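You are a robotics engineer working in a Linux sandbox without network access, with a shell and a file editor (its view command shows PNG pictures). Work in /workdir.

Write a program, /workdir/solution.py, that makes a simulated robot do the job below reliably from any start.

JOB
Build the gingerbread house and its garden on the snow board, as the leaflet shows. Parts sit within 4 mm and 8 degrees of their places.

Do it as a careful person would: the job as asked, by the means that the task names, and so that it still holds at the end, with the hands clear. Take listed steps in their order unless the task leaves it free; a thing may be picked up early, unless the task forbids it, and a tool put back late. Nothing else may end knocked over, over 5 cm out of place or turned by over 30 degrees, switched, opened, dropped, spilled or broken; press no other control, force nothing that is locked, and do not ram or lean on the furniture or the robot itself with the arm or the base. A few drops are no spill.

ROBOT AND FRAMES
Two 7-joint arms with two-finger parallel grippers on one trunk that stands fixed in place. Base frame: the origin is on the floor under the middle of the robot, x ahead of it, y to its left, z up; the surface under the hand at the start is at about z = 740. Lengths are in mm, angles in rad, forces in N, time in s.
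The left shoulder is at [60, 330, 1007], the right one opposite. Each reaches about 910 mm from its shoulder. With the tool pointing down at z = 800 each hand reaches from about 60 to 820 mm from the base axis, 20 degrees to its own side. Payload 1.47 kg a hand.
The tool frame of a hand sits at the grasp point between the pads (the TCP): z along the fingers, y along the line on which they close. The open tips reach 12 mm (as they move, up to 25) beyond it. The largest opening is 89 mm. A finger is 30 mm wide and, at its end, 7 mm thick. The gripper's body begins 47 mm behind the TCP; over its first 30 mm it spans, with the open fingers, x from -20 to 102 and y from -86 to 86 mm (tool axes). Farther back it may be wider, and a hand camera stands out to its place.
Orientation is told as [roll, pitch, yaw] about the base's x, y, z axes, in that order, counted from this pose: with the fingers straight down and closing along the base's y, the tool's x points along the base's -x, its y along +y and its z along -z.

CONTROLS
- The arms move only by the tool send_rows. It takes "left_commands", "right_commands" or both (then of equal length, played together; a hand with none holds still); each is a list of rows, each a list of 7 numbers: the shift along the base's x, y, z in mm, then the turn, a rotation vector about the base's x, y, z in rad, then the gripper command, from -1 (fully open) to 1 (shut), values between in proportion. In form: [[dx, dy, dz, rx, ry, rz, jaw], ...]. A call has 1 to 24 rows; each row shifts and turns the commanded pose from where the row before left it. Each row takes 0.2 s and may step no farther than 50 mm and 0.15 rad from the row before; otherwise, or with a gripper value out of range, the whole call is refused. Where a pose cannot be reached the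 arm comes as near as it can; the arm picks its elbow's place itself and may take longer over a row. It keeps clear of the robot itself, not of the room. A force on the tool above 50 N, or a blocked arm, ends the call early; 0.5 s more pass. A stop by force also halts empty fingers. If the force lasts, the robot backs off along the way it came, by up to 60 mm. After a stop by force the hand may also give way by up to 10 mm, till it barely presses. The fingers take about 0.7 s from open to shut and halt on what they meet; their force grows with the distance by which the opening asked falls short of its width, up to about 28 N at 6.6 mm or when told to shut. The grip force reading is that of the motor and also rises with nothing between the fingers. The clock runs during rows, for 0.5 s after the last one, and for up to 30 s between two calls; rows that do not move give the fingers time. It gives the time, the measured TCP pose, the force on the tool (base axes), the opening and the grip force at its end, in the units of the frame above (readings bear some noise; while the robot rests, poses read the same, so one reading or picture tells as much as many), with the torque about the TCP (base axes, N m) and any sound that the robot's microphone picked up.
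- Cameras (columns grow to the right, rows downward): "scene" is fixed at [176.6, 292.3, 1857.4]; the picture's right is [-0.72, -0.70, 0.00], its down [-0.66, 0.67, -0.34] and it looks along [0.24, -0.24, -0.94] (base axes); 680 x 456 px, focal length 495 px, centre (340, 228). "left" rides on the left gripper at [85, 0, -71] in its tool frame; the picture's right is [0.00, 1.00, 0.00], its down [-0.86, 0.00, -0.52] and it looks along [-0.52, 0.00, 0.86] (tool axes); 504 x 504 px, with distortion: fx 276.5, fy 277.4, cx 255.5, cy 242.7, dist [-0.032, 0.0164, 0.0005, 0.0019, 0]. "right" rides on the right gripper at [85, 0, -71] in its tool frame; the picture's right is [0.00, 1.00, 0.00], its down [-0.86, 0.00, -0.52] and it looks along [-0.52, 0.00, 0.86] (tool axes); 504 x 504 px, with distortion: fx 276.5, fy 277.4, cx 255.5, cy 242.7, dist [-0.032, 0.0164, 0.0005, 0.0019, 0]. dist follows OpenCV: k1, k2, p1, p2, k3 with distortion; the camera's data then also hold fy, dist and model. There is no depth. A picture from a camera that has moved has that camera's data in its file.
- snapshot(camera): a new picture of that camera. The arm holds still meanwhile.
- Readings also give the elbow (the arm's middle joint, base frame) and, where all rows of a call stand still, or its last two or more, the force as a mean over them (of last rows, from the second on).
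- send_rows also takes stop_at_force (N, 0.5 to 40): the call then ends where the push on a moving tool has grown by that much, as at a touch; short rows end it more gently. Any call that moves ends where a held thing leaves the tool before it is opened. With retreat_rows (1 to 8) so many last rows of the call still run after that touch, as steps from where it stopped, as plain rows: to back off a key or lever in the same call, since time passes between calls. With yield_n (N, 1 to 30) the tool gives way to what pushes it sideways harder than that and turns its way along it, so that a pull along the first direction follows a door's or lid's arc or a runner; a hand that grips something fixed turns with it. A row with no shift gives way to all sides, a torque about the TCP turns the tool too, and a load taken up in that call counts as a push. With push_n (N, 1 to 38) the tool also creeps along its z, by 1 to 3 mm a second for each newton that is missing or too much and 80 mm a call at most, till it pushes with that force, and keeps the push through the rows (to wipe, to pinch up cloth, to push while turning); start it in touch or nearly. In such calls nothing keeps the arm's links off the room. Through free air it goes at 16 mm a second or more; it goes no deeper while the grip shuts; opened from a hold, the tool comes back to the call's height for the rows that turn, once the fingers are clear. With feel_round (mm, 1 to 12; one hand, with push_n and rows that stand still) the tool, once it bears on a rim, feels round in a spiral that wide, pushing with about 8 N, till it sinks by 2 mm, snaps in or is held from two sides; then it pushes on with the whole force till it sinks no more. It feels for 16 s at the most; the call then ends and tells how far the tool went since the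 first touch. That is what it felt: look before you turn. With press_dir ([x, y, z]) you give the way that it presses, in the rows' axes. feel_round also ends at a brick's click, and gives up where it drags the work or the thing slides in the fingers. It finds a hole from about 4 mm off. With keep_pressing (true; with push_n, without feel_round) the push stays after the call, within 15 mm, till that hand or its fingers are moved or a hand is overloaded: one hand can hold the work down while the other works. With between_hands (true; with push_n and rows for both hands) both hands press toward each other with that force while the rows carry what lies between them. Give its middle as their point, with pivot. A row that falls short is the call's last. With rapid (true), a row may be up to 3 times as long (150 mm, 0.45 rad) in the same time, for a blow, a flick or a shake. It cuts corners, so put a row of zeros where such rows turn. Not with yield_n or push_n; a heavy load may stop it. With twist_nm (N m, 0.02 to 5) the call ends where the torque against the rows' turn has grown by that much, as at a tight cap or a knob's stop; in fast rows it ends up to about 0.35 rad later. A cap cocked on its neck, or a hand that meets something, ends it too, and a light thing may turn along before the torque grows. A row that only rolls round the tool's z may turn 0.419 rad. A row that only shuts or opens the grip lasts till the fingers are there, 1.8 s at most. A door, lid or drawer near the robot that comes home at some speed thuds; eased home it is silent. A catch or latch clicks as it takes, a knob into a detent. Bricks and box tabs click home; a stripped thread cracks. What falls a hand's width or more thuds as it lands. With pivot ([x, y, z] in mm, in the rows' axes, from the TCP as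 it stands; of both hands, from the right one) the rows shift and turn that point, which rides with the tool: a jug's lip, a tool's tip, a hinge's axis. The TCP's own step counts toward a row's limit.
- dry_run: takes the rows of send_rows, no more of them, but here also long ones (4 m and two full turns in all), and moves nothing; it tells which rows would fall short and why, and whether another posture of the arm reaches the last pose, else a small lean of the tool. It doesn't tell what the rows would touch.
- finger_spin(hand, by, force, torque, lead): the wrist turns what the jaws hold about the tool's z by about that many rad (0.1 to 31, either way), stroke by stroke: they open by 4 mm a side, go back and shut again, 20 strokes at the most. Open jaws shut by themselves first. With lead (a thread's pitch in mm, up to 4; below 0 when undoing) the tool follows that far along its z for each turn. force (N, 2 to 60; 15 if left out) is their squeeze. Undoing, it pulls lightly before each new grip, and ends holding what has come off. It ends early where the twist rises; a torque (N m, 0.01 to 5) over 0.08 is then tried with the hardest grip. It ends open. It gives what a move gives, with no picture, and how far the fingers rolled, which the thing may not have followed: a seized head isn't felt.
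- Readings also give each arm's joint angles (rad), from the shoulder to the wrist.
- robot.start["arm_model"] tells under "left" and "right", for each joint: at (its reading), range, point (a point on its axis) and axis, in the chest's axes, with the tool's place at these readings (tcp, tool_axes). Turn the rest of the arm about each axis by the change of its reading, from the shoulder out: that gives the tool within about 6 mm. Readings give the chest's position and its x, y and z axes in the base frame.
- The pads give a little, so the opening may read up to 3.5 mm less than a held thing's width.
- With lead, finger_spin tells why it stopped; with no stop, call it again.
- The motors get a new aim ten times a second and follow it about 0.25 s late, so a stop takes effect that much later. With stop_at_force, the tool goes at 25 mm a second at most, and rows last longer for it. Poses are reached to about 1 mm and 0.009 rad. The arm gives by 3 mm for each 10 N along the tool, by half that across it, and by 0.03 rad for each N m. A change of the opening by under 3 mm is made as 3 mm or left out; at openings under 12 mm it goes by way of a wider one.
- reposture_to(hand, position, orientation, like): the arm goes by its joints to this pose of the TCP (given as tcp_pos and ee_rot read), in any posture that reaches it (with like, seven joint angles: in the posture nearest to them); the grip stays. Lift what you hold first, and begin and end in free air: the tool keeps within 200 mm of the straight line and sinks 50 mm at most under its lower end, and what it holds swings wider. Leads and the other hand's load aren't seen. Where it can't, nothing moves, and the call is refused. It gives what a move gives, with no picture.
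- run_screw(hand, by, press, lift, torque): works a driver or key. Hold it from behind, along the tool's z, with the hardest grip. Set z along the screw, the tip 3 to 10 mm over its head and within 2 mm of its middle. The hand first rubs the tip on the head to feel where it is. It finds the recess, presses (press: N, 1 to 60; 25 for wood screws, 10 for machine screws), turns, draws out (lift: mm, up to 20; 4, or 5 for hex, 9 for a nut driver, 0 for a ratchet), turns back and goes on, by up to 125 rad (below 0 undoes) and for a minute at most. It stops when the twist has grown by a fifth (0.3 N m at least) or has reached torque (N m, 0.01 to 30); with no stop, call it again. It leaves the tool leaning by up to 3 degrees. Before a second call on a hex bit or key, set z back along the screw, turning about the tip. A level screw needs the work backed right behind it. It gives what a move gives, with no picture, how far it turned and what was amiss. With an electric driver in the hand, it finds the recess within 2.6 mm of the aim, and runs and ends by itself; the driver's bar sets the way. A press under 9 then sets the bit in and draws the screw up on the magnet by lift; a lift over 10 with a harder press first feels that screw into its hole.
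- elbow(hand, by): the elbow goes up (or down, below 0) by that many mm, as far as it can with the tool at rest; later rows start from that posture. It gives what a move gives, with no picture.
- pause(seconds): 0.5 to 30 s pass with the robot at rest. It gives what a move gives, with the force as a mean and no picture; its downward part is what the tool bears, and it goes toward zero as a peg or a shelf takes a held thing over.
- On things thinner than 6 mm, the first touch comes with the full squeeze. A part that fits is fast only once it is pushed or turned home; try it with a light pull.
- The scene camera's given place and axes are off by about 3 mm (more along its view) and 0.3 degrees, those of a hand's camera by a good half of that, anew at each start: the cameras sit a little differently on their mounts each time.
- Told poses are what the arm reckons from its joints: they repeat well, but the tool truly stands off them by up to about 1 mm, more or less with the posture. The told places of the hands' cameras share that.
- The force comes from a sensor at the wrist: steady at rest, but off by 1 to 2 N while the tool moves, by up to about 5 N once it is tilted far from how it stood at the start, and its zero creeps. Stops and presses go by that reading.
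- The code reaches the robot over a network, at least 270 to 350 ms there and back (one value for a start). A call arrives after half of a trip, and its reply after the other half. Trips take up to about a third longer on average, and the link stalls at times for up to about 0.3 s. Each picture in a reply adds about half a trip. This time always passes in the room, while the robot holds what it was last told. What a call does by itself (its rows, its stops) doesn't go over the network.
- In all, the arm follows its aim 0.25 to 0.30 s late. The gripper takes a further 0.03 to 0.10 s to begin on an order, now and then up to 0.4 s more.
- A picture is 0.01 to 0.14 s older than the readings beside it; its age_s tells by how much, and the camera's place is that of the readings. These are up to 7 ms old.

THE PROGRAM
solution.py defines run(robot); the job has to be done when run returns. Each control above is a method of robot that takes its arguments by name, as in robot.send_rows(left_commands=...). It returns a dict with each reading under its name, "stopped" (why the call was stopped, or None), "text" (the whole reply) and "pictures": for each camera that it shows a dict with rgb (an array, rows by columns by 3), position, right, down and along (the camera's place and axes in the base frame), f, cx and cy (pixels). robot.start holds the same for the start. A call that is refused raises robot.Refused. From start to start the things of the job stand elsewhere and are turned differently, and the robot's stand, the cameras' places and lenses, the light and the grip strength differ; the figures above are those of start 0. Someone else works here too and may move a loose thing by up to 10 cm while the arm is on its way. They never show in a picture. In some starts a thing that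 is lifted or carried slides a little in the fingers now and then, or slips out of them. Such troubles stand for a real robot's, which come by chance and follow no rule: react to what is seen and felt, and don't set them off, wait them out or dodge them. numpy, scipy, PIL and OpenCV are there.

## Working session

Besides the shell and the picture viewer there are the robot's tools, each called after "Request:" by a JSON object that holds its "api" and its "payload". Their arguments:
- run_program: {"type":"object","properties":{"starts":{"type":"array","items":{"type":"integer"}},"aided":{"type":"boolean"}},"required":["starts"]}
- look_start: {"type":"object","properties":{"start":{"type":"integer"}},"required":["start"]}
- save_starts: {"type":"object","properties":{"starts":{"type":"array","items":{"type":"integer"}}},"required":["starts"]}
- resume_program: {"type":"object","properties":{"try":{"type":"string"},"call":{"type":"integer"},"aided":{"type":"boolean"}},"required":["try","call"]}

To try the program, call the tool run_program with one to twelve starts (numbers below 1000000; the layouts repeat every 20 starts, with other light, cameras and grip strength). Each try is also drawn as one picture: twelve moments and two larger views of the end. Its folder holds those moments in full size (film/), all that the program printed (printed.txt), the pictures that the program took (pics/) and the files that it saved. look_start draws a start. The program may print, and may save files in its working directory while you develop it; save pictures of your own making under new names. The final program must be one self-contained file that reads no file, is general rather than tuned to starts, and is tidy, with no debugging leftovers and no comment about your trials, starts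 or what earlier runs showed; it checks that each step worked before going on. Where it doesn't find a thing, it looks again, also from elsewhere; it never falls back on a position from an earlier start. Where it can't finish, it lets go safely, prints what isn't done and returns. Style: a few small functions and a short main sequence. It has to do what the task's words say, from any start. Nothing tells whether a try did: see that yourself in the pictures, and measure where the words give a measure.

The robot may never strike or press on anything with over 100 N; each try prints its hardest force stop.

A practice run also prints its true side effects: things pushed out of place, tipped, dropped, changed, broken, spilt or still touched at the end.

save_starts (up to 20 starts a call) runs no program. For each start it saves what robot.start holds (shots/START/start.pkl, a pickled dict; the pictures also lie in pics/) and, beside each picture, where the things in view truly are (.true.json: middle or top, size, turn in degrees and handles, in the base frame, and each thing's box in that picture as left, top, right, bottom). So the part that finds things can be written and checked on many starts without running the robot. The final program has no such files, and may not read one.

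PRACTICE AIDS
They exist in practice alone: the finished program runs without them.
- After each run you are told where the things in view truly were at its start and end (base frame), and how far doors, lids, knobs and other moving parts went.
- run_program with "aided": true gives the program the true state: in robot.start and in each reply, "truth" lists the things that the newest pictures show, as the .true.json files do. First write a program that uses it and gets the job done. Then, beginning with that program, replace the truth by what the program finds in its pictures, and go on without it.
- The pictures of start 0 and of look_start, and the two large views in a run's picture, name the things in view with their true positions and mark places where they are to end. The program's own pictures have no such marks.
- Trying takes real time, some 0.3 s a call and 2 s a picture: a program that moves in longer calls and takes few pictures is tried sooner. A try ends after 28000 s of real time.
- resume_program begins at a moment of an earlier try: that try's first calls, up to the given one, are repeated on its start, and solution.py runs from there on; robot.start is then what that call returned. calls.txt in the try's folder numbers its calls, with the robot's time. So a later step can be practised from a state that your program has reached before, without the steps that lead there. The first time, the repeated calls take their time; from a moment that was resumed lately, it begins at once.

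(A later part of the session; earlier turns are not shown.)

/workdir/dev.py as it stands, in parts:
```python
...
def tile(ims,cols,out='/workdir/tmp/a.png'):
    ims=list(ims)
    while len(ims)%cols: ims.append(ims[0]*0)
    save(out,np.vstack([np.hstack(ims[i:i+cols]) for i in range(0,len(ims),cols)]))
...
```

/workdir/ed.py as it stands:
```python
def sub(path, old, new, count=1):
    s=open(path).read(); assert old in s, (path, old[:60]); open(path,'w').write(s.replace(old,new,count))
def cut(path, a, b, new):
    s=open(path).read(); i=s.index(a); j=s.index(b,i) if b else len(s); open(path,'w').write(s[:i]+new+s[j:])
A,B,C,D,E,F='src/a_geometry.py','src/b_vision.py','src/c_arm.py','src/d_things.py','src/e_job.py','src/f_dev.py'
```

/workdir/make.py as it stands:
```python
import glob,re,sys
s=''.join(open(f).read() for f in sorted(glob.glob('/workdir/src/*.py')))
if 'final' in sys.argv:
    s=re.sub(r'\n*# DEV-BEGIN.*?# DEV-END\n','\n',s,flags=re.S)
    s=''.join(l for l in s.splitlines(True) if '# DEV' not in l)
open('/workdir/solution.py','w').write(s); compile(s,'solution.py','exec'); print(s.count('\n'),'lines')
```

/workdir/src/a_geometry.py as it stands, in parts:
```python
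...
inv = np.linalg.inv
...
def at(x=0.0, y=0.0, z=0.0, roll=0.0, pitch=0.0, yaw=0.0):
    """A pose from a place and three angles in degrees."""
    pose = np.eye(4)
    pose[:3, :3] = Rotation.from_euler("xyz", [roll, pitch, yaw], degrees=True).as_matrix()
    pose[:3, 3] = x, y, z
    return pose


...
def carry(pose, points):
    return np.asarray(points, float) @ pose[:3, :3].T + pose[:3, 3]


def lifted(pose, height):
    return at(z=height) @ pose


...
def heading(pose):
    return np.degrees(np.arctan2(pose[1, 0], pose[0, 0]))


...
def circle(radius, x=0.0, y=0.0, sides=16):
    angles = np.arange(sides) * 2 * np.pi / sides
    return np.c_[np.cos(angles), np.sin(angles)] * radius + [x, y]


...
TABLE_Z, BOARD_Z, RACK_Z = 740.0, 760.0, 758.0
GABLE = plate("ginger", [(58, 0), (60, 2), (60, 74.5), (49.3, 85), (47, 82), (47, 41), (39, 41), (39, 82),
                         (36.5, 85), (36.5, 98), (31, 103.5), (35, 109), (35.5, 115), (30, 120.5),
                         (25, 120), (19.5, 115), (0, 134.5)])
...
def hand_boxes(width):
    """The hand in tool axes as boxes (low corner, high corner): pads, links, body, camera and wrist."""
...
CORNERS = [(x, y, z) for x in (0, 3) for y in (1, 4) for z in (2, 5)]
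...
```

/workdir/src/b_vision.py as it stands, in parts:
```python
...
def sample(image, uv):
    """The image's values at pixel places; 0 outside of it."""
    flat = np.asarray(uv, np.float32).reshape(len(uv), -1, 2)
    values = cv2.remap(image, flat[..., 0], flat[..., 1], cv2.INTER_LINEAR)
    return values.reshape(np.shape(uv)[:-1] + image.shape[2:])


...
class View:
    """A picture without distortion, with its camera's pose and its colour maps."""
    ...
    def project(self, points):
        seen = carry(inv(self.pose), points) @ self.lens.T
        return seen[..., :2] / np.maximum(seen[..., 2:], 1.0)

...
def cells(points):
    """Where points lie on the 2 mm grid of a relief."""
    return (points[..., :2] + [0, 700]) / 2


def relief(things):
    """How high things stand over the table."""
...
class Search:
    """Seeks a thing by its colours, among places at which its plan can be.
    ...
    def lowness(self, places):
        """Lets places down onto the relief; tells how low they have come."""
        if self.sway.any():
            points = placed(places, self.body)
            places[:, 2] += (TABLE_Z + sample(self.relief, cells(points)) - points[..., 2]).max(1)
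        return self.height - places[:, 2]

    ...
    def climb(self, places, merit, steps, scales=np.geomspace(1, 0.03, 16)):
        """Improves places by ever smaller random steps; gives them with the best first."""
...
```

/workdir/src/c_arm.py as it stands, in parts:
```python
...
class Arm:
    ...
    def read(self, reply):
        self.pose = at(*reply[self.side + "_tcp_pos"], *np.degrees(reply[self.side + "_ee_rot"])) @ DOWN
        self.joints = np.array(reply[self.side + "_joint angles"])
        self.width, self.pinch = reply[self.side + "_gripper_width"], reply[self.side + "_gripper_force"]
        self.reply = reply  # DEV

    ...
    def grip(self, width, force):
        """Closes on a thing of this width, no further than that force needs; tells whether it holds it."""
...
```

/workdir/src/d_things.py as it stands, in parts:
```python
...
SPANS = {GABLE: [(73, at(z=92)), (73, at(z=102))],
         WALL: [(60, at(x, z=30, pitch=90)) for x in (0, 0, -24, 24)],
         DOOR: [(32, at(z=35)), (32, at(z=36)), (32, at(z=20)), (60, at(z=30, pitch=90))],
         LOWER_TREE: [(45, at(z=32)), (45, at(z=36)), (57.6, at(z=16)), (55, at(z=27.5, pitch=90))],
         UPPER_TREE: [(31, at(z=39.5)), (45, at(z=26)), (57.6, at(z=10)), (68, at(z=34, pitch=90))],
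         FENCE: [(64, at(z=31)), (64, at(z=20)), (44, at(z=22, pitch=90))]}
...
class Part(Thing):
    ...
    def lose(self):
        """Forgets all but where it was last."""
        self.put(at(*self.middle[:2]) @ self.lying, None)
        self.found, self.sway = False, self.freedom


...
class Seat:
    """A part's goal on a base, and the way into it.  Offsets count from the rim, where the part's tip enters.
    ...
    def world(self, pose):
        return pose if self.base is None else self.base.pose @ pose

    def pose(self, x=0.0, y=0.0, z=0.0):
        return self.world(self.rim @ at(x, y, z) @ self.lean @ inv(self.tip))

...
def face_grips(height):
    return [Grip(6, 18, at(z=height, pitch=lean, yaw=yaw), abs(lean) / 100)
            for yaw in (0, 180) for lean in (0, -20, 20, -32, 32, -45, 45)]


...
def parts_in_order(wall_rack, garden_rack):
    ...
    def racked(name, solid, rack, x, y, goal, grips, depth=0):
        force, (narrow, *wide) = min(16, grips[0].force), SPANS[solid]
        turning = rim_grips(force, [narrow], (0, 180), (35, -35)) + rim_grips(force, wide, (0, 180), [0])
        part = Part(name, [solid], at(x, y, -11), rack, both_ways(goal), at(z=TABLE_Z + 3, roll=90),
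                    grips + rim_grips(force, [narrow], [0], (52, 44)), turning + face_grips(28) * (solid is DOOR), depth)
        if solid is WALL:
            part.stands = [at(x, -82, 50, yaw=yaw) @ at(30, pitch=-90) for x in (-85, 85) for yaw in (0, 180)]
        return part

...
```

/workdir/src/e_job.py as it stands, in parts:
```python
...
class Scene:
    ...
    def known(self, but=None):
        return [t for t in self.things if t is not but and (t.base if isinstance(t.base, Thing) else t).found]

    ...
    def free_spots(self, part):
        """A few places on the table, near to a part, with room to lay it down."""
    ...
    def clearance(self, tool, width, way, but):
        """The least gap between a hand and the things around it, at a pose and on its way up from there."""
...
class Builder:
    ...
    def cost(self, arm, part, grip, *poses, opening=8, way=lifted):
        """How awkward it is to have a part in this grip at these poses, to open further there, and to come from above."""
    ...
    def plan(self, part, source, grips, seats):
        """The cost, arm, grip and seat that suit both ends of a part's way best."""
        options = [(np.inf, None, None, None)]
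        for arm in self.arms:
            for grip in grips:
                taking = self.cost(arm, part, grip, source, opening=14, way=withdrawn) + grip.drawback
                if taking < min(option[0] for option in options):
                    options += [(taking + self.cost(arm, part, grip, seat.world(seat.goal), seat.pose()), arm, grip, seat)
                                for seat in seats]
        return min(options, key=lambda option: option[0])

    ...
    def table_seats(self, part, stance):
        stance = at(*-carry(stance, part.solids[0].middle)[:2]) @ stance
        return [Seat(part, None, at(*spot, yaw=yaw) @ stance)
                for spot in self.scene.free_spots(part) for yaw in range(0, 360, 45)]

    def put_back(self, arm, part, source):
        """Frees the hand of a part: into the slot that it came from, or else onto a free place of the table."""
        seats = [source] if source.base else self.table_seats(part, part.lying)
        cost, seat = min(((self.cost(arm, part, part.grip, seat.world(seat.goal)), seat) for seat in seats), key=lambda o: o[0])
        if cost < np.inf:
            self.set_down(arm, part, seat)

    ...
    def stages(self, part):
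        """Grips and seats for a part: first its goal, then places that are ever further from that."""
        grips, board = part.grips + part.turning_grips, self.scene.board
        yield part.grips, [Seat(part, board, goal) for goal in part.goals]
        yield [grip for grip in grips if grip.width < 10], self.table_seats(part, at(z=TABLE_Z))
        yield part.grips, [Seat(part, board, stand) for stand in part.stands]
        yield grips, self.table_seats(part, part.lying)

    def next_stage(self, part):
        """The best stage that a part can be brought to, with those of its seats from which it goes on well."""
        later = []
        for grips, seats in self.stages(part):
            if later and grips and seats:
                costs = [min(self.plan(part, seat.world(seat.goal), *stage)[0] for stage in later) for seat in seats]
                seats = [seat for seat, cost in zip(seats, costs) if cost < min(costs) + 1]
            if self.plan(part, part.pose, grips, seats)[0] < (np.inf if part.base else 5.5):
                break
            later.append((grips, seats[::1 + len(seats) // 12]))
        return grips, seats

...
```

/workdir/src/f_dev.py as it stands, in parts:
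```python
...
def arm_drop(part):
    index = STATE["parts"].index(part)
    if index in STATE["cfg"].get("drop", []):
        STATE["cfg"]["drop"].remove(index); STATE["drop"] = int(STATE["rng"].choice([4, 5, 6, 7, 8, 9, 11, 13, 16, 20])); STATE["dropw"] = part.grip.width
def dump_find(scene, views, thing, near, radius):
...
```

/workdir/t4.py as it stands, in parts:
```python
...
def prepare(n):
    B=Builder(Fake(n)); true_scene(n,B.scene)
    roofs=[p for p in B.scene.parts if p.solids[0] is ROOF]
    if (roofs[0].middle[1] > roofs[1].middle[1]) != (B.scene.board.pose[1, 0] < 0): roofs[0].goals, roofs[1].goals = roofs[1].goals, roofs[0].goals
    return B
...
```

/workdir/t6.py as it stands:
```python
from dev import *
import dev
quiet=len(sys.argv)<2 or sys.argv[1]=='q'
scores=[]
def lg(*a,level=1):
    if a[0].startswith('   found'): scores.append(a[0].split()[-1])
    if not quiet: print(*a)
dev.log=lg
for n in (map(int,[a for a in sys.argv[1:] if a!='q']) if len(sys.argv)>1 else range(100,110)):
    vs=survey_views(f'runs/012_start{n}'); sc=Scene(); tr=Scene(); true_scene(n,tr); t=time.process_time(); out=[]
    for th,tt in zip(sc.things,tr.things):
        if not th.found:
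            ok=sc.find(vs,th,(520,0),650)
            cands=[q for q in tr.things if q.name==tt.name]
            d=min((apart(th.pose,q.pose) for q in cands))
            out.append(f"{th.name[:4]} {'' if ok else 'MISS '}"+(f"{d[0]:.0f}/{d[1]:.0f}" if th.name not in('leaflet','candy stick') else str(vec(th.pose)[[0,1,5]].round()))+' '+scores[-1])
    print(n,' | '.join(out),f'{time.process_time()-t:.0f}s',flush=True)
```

```bash
cd /workdir; export OMP_NUM_THREADS=1; cat > t24.py <<'E'
# source-only Monte Carlo with reasons: python3 t24.py seed count [parts]
from t4 import *
rng=np.random.default_rng(int(sys.argv[1])); only=[int(a) for a in sys.argv[3:]] or [0,1,2,3,4,8,9,10,11,12,13]; fails=0; ims=[]
def top(sc,p):
    v=View(dict(f=700,cx=150,cy=150,rgb=np.zeros((300,300,3))),1.0,at(*p.middle)@at(roll=180+30)@at(z=-650)); im=np.zeros((300,300,3),np.uint8)+255
    for t in sorted(sc.known(),key=lambda t:isinstance(t,Part)):
        for s in t.solids:
            for u in v.project(carry(t.pose,s.points)): cv2.circle(im,(int(u[0]),int(u[1])),0,(255,0,0) if t is p else (0,0,0) if isinstance(t,Part) else (0,150,255),-1)
    return im
for k in range(int(sys.argv[2])):
    n=int(rng.integers(20)); i=int(rng.choice(only)); B=prepare(n); sc=B.scene; t=time.time()
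    for p in sc.parts[:i]: p.base,p.local=sc.board,p.goals[0]
    p=sc.parts[i]; home=p.pose; p.lose(); p.found=True
    kind=rng.choice(['fall','fall','fall','side','table'])
    plan=at(*carry(p.lying,p.points).mean(0)); body=carry(inv(plan)@p.lying,p.points)
    S=Search([],[],{},plan[2,3],np.r_[body,carry(inv(plan)@p.lying,p.solids[0].inside)],relief(sc.known(but=p)),(1,1))
    for _ in range(50):
        xy=home[:2,3]+rng.normal(0,90 if kind=='table' else 35,2)
        place=np.array([[*xy,0,*((90,90) if kind=='side' else (0,0)),heading(home)+rng.normal(0,25)+180*rng.integers(2)]],float)
        S.lowness(place)
        if kind!='side': place=S.climb(place,S.lowness,[1,1,0,8,8,2])
        pose=at(*place[0])@inv(plan)@p.lying
        flat=abs(place[0,3:5]).max()<1
        if (kind!='table' or (flat and place[0,2]<745)) and xy[0]>260 and (kind!='side' or carry(pose,p.points)[:,2].min()<761): break
    p.local=pose; G=p.grips+p.turning_grips
    if any(B.cost(a,p,g,pose,opening=14,way=withdrawn)<9 for g in G for a in B.arms): continue
    fails+=1; why={}
    for g in G:
        tool=pose@g.tool
        if tool[2,2]>-.45: continue
        corners=carry(tool,hand_boxes(g.width+14)[:,CORNERS]); h=(corners[...,2]-TABLE_Z-sample(relief(sc.bases),cells(corners))).min()
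        r='ground' if h<-1 else 'gap' if sc.clearance(tool,g.width+14,withdrawn,p)<=1 else 'reach'; why[r]=why.get(r,0)+1
    print(fails,n,i,p.name,kind,place[0].round(),why,flush=True); ims.append(top(sc,p)); cv2.putText(ims[-1],str(fails),(5,20),0,.6,(255,0,0),2)
print(fails,'of',k+1); tile(ims[:18],6)
E
python3 t24.py 1 80; python3 t6.py 106 | grep "yellow" | cut -c1-170
```

```text
1 7 8 lower tree side [ 419. -370.  787.   90.   90.  -76.] {'gap': 3, 'ground': 1}
2 4 2 side wall fall [ 584.  388.  761.    0.    0. -113.] {'gap': 18, 'ground': 6}
3 3 10 upper tree fall [ 632. -324.  777.   35.  -48.  -79.] {'ground': 16}
4 11 13 fence side [ 516. -183.  790.   90.   90.  -83.] {}
5 10 8 lower tree fall [ 532. -340.  775.   20.  -37. -114.] {'ground': 20}
6 11 8 lower tree fall [ 439. -277.  777.   24.  -42.  -85.] {'ground': 16}
7 6 13 fence side [ 600. -317.  790.   90.   90.  108.] {}
7 of 80
   find yellow lollipop None [ 643.4 -507.2  749.7  180.    74.    74.4] like [0.37 0.02] shares [0.57 0.  ] -> 0.08 true: -
   find yellow lollipop None [ 644.1 -507.9  750.6   -0.    78.2 -130.1] like [0.38 0.02] shares [0.78 0.  ] -> 0.11 true: -
   find yellow lollipop None [ 641.1 -503.5  750.6   -0.    80.9 -133.8] like [0.47 0.02] shares [0.73 0.  ] -> 0.16 true: -
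   find yellow lollipop None [ 640.5 -502.7  750.6   -0.    78.2 -139.4] like [0.46 0.02] shares [0.63 0.  ] -> 0.13 true: -
   find yellow lollipop None [ 637.9 -502.1  762.8   -0.    60.7 -146.3] like [0.28 0.02] shares [0.86 0.  ] -> 0.06 true: -
   find yellow lollipop None [ 642.8 -505.4  749.5  180.    71.9   76. ] like [0.43 0.02] shares [0.52 0.  ] -> 0.08 true: -
   find yellow lollipop None [ 642.6 -505.7  750.6   -0.    79.3 -130.2] like [0.46 0.02] shares [0.62 0.  ] -> 0.11 true: -
   find yellow lollipop None [ 624.1 -486.8  782.4   -0.    57.8 -151.2] like [0.31 0.02] shares [0.79 0.  ] -> 0.06 true: -
   find yellow lollipop None [ 646.3 -511.7  750.7   -0.    80.9  -41.1] like [0.22 0.02] shares [0.63 0.  ] -> 0.03 true: -
   find yellow lollipop None [ 647.  -510.1  750.6    0.    80.9   45. ] like [0.13 0.02] shares [0.12 0.  ] -> 0.00 true: -
   find yellow lollipop None [ 647.1 -512.   750.7    0.    80.9  136.8] like [0.18 0.02] shares [0.7 0. ] -> 0.02 true: -
   found yellow lollipop None [ 641.1 -503.5  750.6   -0.    80.9 -133.8] 0.16 true: -
```

View /workdir/tmp/a.png

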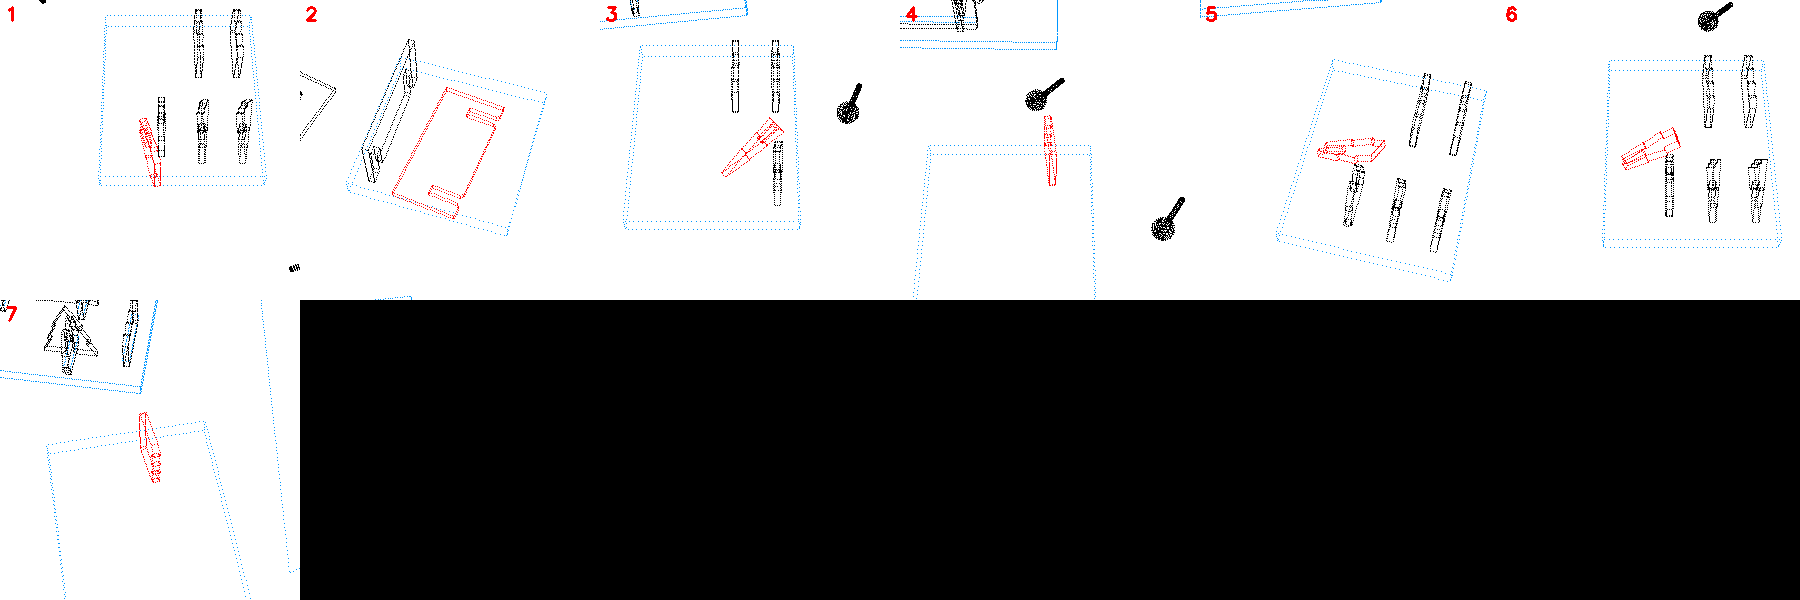

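```bash
cd /workdir; export OMP_NUM_THREADS=1; python3 - <<'E'
from ed import *
sub(D,"(0, -20, 20, -32, 32, -45, 45)]","(0, -20, 20, -32, 32, -45, 45, -60, 60)]")
sub(D,'''    def pose(self, x=0.0''','''    def poses(self):
        """Where the hand needs room for this seat.  On the table the fingertips may arrive before the part."""
        return [self.world(self.goal), self.pose()] if self.base else [lifted(self.goal, 4)]

    def pose(self, x=0.0''')
sub(E,'''options += [(taking + self.cost(arm, part, grip, seat.world(seat.goal), seat.pose()), arm, grip, seat)
                                for seat in seats]''','''options += [(taking + self.cost(arm, part, grip, *seat.poses()), arm, grip, seat) for seat in seats]''')
sub(E,"part.grip, seat.world(seat.goal)), seat)","part.grip, *seat.poses()), seat)")
import re
s=open(F).read()
s=re.sub(r"CONFIG = .*\n","""GARDEN=[4,8,9,10,11,12,13]
CONFIG = {0: dict(only=[0,1,2,3,14,15], drop=[0,2,14]), 1: dict(only=[0,1,2,3,14,15], drop=[1,3,15]), 2: dict(only=[0,1,2,3,14], drop=[0,3,14]), 3: dict(only=[0,1,2,3,15], drop=[1,2,15]),
  4: dict(only=[0,1,2,3], drop=[0,1,2]), 5: dict(only=[0,1,5,6,7], drop=[0,6,7]), 6: dict(only=[4,8,9,10,14,15], drop=[4,8]), 7: dict(only=GARDEN, drop=[4,9,11,13]),
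  8: dict(only=GARDEN, drop=[4,8,10,12]), 9: dict(only=GARDEN, drop=[9,11,12]), 10: dict(only=GARDEN, drop=[8,10,13]), 11: dict(only=GARDEN, drop=[4,10,12,13])}
""",s)
s=s.replace("choice([4, 5, 6, 7, 8, 9, 11, 13, 16, 20])","choice([3, 4, 4, 5, 5, 6, 7])")
open(F,'w').write(s)
E
(timeout 500 python3 t23.py 2 16 > tmp/b.txt &); timeout 500 python3 t23.py 1 16; sleep 10; cat tmp/b.txt; python3 make.py
```

```text
9 8 lower tree side [ 592. -391.  787.   90.   90.  113.] R3:3.6(58>32) 1s
17 4 door fall [ 609. -166.  781.  -39.    9.  110.] R39lay:3.3(40>0)>L6:3.7(52>38) 26s
17 11 upper tree table [ 702.  -80.  743.    0.    0. -108.] L19:3.8(44>46) 1s
15 3 side wall side [532. 364. 820.  90.  90.  94.] L3up:0.6(58>32)>L0:0.3(0>0) 15s
9 4 door fall [ 624. -283.  761.    0.    0.   73.] R49lay:2.3(0>0)>L7:4.3(44>46) 23s
5 3 side wall table [473. 366. 743.   0.   0. -89.] L52lay:2.3(0>0)>L19stand:4.0(44>46)>R12up:0.9(58>32)>R9:0.6(0>0) 55s
1 2 side wall table [610.  64. 743.   0.   0. 104.] FAIL 23s
0 8 lower tree fall [ 399. -211.  758.  -29.    5.   99.] FAIL 33s
9 10 upper tree fall [ 608. -349.  761.    0.    0.   79.] R45lay:2.1(0>0)>L18:3.6(52>38) 30s
5 2 side wall side [526. 268. 820.  90.  90. 126.] L3up:0.7(58>32)>L0:0.3(0>0) 14s
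15 12 fence fall [ 612. -197.  761.    0.    0.  -80.] R8:3.1(52>38) 1s
14 1 gable fall [648. 368. 791. -23.  16. -71.] L20:2.9(33>38) 1s
12 1 gable fall [533. 268. 787.  25. -10.  99.] L32lay:2.2(14>35)>R19:3.4(44>46) 23s
3 4 door table [ 326. -236.  743.    0.    0. -130.] L6:4.0(52>38) 1s
2 9 lower tree fall [ 512. -340.  779.   39.   -4.  -49.] FAIL 32s
3 11 upper tree fall [ 663. -369.  761.    0.    0.   89.] R53lay:2.1(0>0)>R18:3.3(52>38) 35s
16 2 side wall fall [523. 203. 791.  14.  40. -27.] L53lay:2.1(43>0)>L19stand:3.6(44>46)>L8up:1.5(30>60)>L9:0.4(0>0) 55s
16 11 upper tree table [ 659. -294.  743.    0.    0.  -95.] R26lay:3.1(35>35)>R19:3.3(44>46) 35s
6 9 lower tree fall [ 572. -457.  761.    0.    0.  -69.] FAIL 34s
4 9 lower tree table [ 478. -182.  743.    0.    0.  141.] FAIL 33s
11 10 upper tree side [ 443. -280.  787.   90.   90.  -87.] R5up:0.8(45>45)>R0:0.7(0>0) 29s
10 10 upper tree fall [ 585. -379.  776.  -43.    0.   75.] R45lay:2.3(43>0)>L18:3.5(52>38) 36s
15 9 lower tree fall [ 554. -307.  761.    0.    0.  133.] FAIL 31s
1 12 fence fall [ 540. -256.  761.    0.    0.  -96.] R8:3.4(52>38) 1s
1 2 side wall fall [ 581.  249.  761.    0.    0. -117.] FAIL 22s
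5 12 fence fall [ 564. -169.  778.   -0.   32.  182.] R42lay:2.7(32>0)>R8:3.1(52>38) 13s
2 11 upper tree side [ 547. -294.  787.   90.   90. -104.] R3:1.8(58>32) 1s
1453 lines
```

```bash
cd /workdir; export OMP_NUM_THREADS=1; sed -i 's/\[narrow\], \[0\], (52, 44))/[narrow], [0], (52, 44, 36, 60))/' src/d_things.py; cat > t25.py <<'E'
# goal-side feasibility of rim grips in all layouts
from t4 import *
for n in range(20):
    B=prepare(n); sc=B.scene; out=[]
    for i,p in enumerate(sc.parts[:14]):
        if p.solids[0] in SPANS:
            G=[g for g in p.grips if g.drawback>2.3]; seats=[Seat(p,sc.board,g) for g in (p.stands or p.goals)]
            c=[(B.cost(a,p,g,*s.poses())+g.drawback-2.39,np.degrees(np.arccos(-(s.goal@g.tool)[2,2]))) for a in B.arms for g in G for s in seats]
            out.append(f'{i}:{min(c)[0]:.1f}/{min(c)[1]:.0f}' if min(c)[0]<99 else f'{i}:--')
        p.base,p.local=sc.board,p.goals[0]
    print(n,' '.join(out),flush=True)
E
python3 t25.py
```

```text
0 0:0.1/38 1:0.5/30 2:0.6/38 3:0.6/38 4:0.8/38 8:-- 9:-- 10:0.2/38 11:0.5/38 12:0.9/38 13:0.7/38
1 0:0.3/30 1:0.5/38 2:0.6/38 3:0.6/38 4:0.7/38 8:-- 9:-- 10:0.5/38 11:0.2/38 12:0.6/38 13:0.8/38
2 0:0.2/38 1:0.5/30 2:0.6/38 3:0.6/38 4:0.8/38 8:-- 9:-- 10:0.3/38 11:0.4/38 12:0.7/38 13:0.7/38
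3 0:0.4/38 1:0.4/38 2:0.5/38 3:0.5/38 4:0.7/38 8:-- 9:-- 10:0.3/38 11:0.2/38 12:0.7/38 13:0.6/38
4 0:0.4/30 1:0.5/38 2:0.5/38 3:0.5/38 4:0.8/38 8:-- 9:-- 10:0.2/38 11:0.3/38 12:0.7/38 13:0.6/38
5 0:0.5/38 1:0.5/38 2:0.6/38 3:0.6/38 4:0.8/38 8:-- 9:-- 10:0.2/38 11:0.3/38 12:0.6/38 13:0.6/38
6 0:0.1/38 1:0.5/30 2:0.5/30 3:0.5/30 4:-- 8:-- 9:-- 10:0.2/38 11:0.2/38 12:0.4/30 13:--
7 0:0.5/38 1:0.5/38 2:0.6/38 3:0.6/38 4:0.8/38 8:-- 9:-- 10:0.3/38 11:0.3/38 12:0.6/38 13:0.6/38
8 0:-0.0/54 1:0.1/38 2:0.1/38 3:0.1/38 4:0.2/38 8:-- 9:-- 10:0.2/38 11:0.2/38 12:-- 13:0.1/38
9 0:0.4/38 1:0.4/38 2:0.5/38 3:0.5/38 4:0.6/38 8:-- 9:-- 10:0.4/38 11:0.1/38 12:0.5/38 13:0.6/38
10 0:0.5/38 1:0.5/38 2:0.6/38 3:0.6/38 4:0.7/38 8:-- 9:-- 10:0.3/38 11:0.2/38 12:0.7/38 13:0.6/38
11 0:0.4/38 1:0.3/38 2:0.2/38 3:0.2/38 4:0.7/38 8:-- 9:-- 10:0.2/38 11:0.6/38 12:0.2/38 13:1.1/38
12 0:0.3/30 1:0.5/30 2:0.6/38 3:0.6/38 4:0.8/38 8:-- 9:-- 10:0.2/38 11:0.4/38 12:0.7/38 13:0.7/38
13 0:0.5/38 1:0.5/38 2:0.6/38 3:0.6/38 4:0.7/38 8:-- 9:-- 10:0.3/38 11:0.2/38 12:0.6/38 13:0.6/38
14 0:0.5/30 1:0.5/30 2:0.5/38 3:0.5/38 4:0.8/38 8:-- 9:-- 10:0.2/38 11:0.2/38 12:0.7/38 13:0.6/38
15 0:0.5/38 1:0.5/38 2:0.6/38 3:0.6/38 4:0.8/38 8:-- 9:-- 10:0.2/38 11:0.3/38 12:0.7/38 13:0.6/38
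16 0:0.2/38 1:0.5/38 2:0.6/38 3:0.6/38 4:0.8/38 8:-- 9:-- 10:0.3/38 11:0.5/38 12:0.7/38 13:0.7/38
17 0:0.0/54 1:0.1/38 2:0.2/30 3:0.2/30 4:0.3/38 8:-- 9:-- 10:0.2/38 11:0.2/38 12:-- 13:0.2/30
18 0:0.4/38 1:0.4/38 2:0.5/38 3:0.5/38 4:0.7/38 8:-- 9:-- 10:0.1/38 11:0.3/38 12:1.2/30 13:0.6/38
19 0:0.1/38 1:0.5/38 2:0.6/38 3:0.6/38 4:0.7/38 8:-- 9:-- 10:0.6/38 11:0.3/38 12:0.7/38 13:0.6/38
```

```bash
cd /workdir; export OMP_NUM_THREADS=1; python3 - <<'E'
from ed import *
sub(D,"(52, 44, 36, 60))","(52, 44))")
sub(E,'''        yield [grip for grip in grips if grip.width < 10], self.table_seats(part, at(z=TABLE_Z))
        yield part.grips, [Seat(part, board, stand) for stand in part.stands]
''','''        if part.solids[0] in SPANS:
            steady = [grip for grip in grips if grip.width < 10 or part.solids[0] is not GABLE]
            yield steady, self.table_seats(part, at(z=TABLE_Z))
            yield part.grips, [Seat(part, board, stand) for stand in part.stands]
''')
sub(E,"if later and grips and seats:","if later:")
E
python3 - <<'E'
from t4 import *
B=prepare(1); sc=B.scene
for p in sc.parts[:2]: p.base,p.local=sc.board,p.goals[0]
p=sc.parts[2]; p.lose(); p.found=True; p.local=at(610,64,0,yaw=104)@p.lying
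st=list(B.stages(p)); print(sc.free_spots(p))
print([round(B.plan(p,s.goal,*st[0])[0],1) for s in st[1][1]])
for s in st[2][1]:
    print([[round(B.cost(a,p,g,s.world(s.goal),opening=14,way=withdrawn),1) for g in st[1][0][:18] if g.drawback>.3] for a in B.arms])
E
```

```text
[array([640, 420]), array([520, 420]), array([400, 440])]
[np.float64(0.4), np.float64(0.4), np.float64(0.4), np.float64(0.4), np.float64(0.4), np.float64(0.4), np.float64(0.4), np.float64(0.4), np.float64(0.4), np.float64(0.4), np.float64(0.4), np.float64(0.4), np.float64(0.4), np.float64(0.4), np.float64(0.4), np.float64(0.4), np.float64(0.5), np.float64(0.5), np.float64(0.5), np.float64(0.5), np.float64(0.5), np.float64(0.5), np.float64(0.5), np.float64(0.5)]
[[inf, np.float64(0.9), inf, np.float64(0.8), inf, np.float64(0.6), np.float64(1.0), inf, np.float64(0.8), inf, np.float64(0.6), inf], [inf, np.float64(1.5), inf, np.float64(0.6), inf, np.float64(0.3), np.float64(1.7), inf, np.float64(0.8), inf, np.float64(0.4), inf]]
[[inf, inf, inf, inf, inf, inf, inf, inf, inf, inf, inf, inf], [inf, inf, inf, inf, inf, inf, inf, inf, inf, inf, inf, inf]]
[[inf, inf, inf, inf, inf, inf, inf, inf, inf, inf, inf, inf], [inf, inf, inf, inf, inf, inf, inf, inf, inf, inf, inf, inf]]
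[[inf, inf, inf, inf, inf, inf, inf, inf, inf, inf, inf, inf], [inf, np.float64(0.3), inf, np.float64(0.3), inf, np.float64(0.3), np.float64(0.4), inf, np.float64(0.3), inf, np.float64(0.3), inf]]
```

```bash
cd /workdir; export OMP_NUM_THREADS=1; timeout 300 python3 t23.py 3 5 8 9 4 12; python3 make.py; rm -rf old/src_022; cp -r src old/src_022
```

```text
16 8 lower tree fall [ 487. -357.  781.   45.   10.  -91.] R32lay:2.6(14>35)>L18up:2.8(52>38)>L9:0.2(0>0) 97s
6 9 lower tree side [ 575. -460.  787.   90.   90.    3.] R3up:1.1(58>32)>R0:0.3(0>0) 29s
9 9 lower tree table [ 794. -369.  743.    0.    0.   84.] FAIL 53s
5 4 door fall [ 490. -231.  761.    0.    0.  -44.] R6:4.2(52>38) 1s
18 8 lower tree side [ 603. -344.  769.   90.   90.  116.] R3up:1.0(58>32)>L2:0.6(20>20) 31s
1455 lines
```

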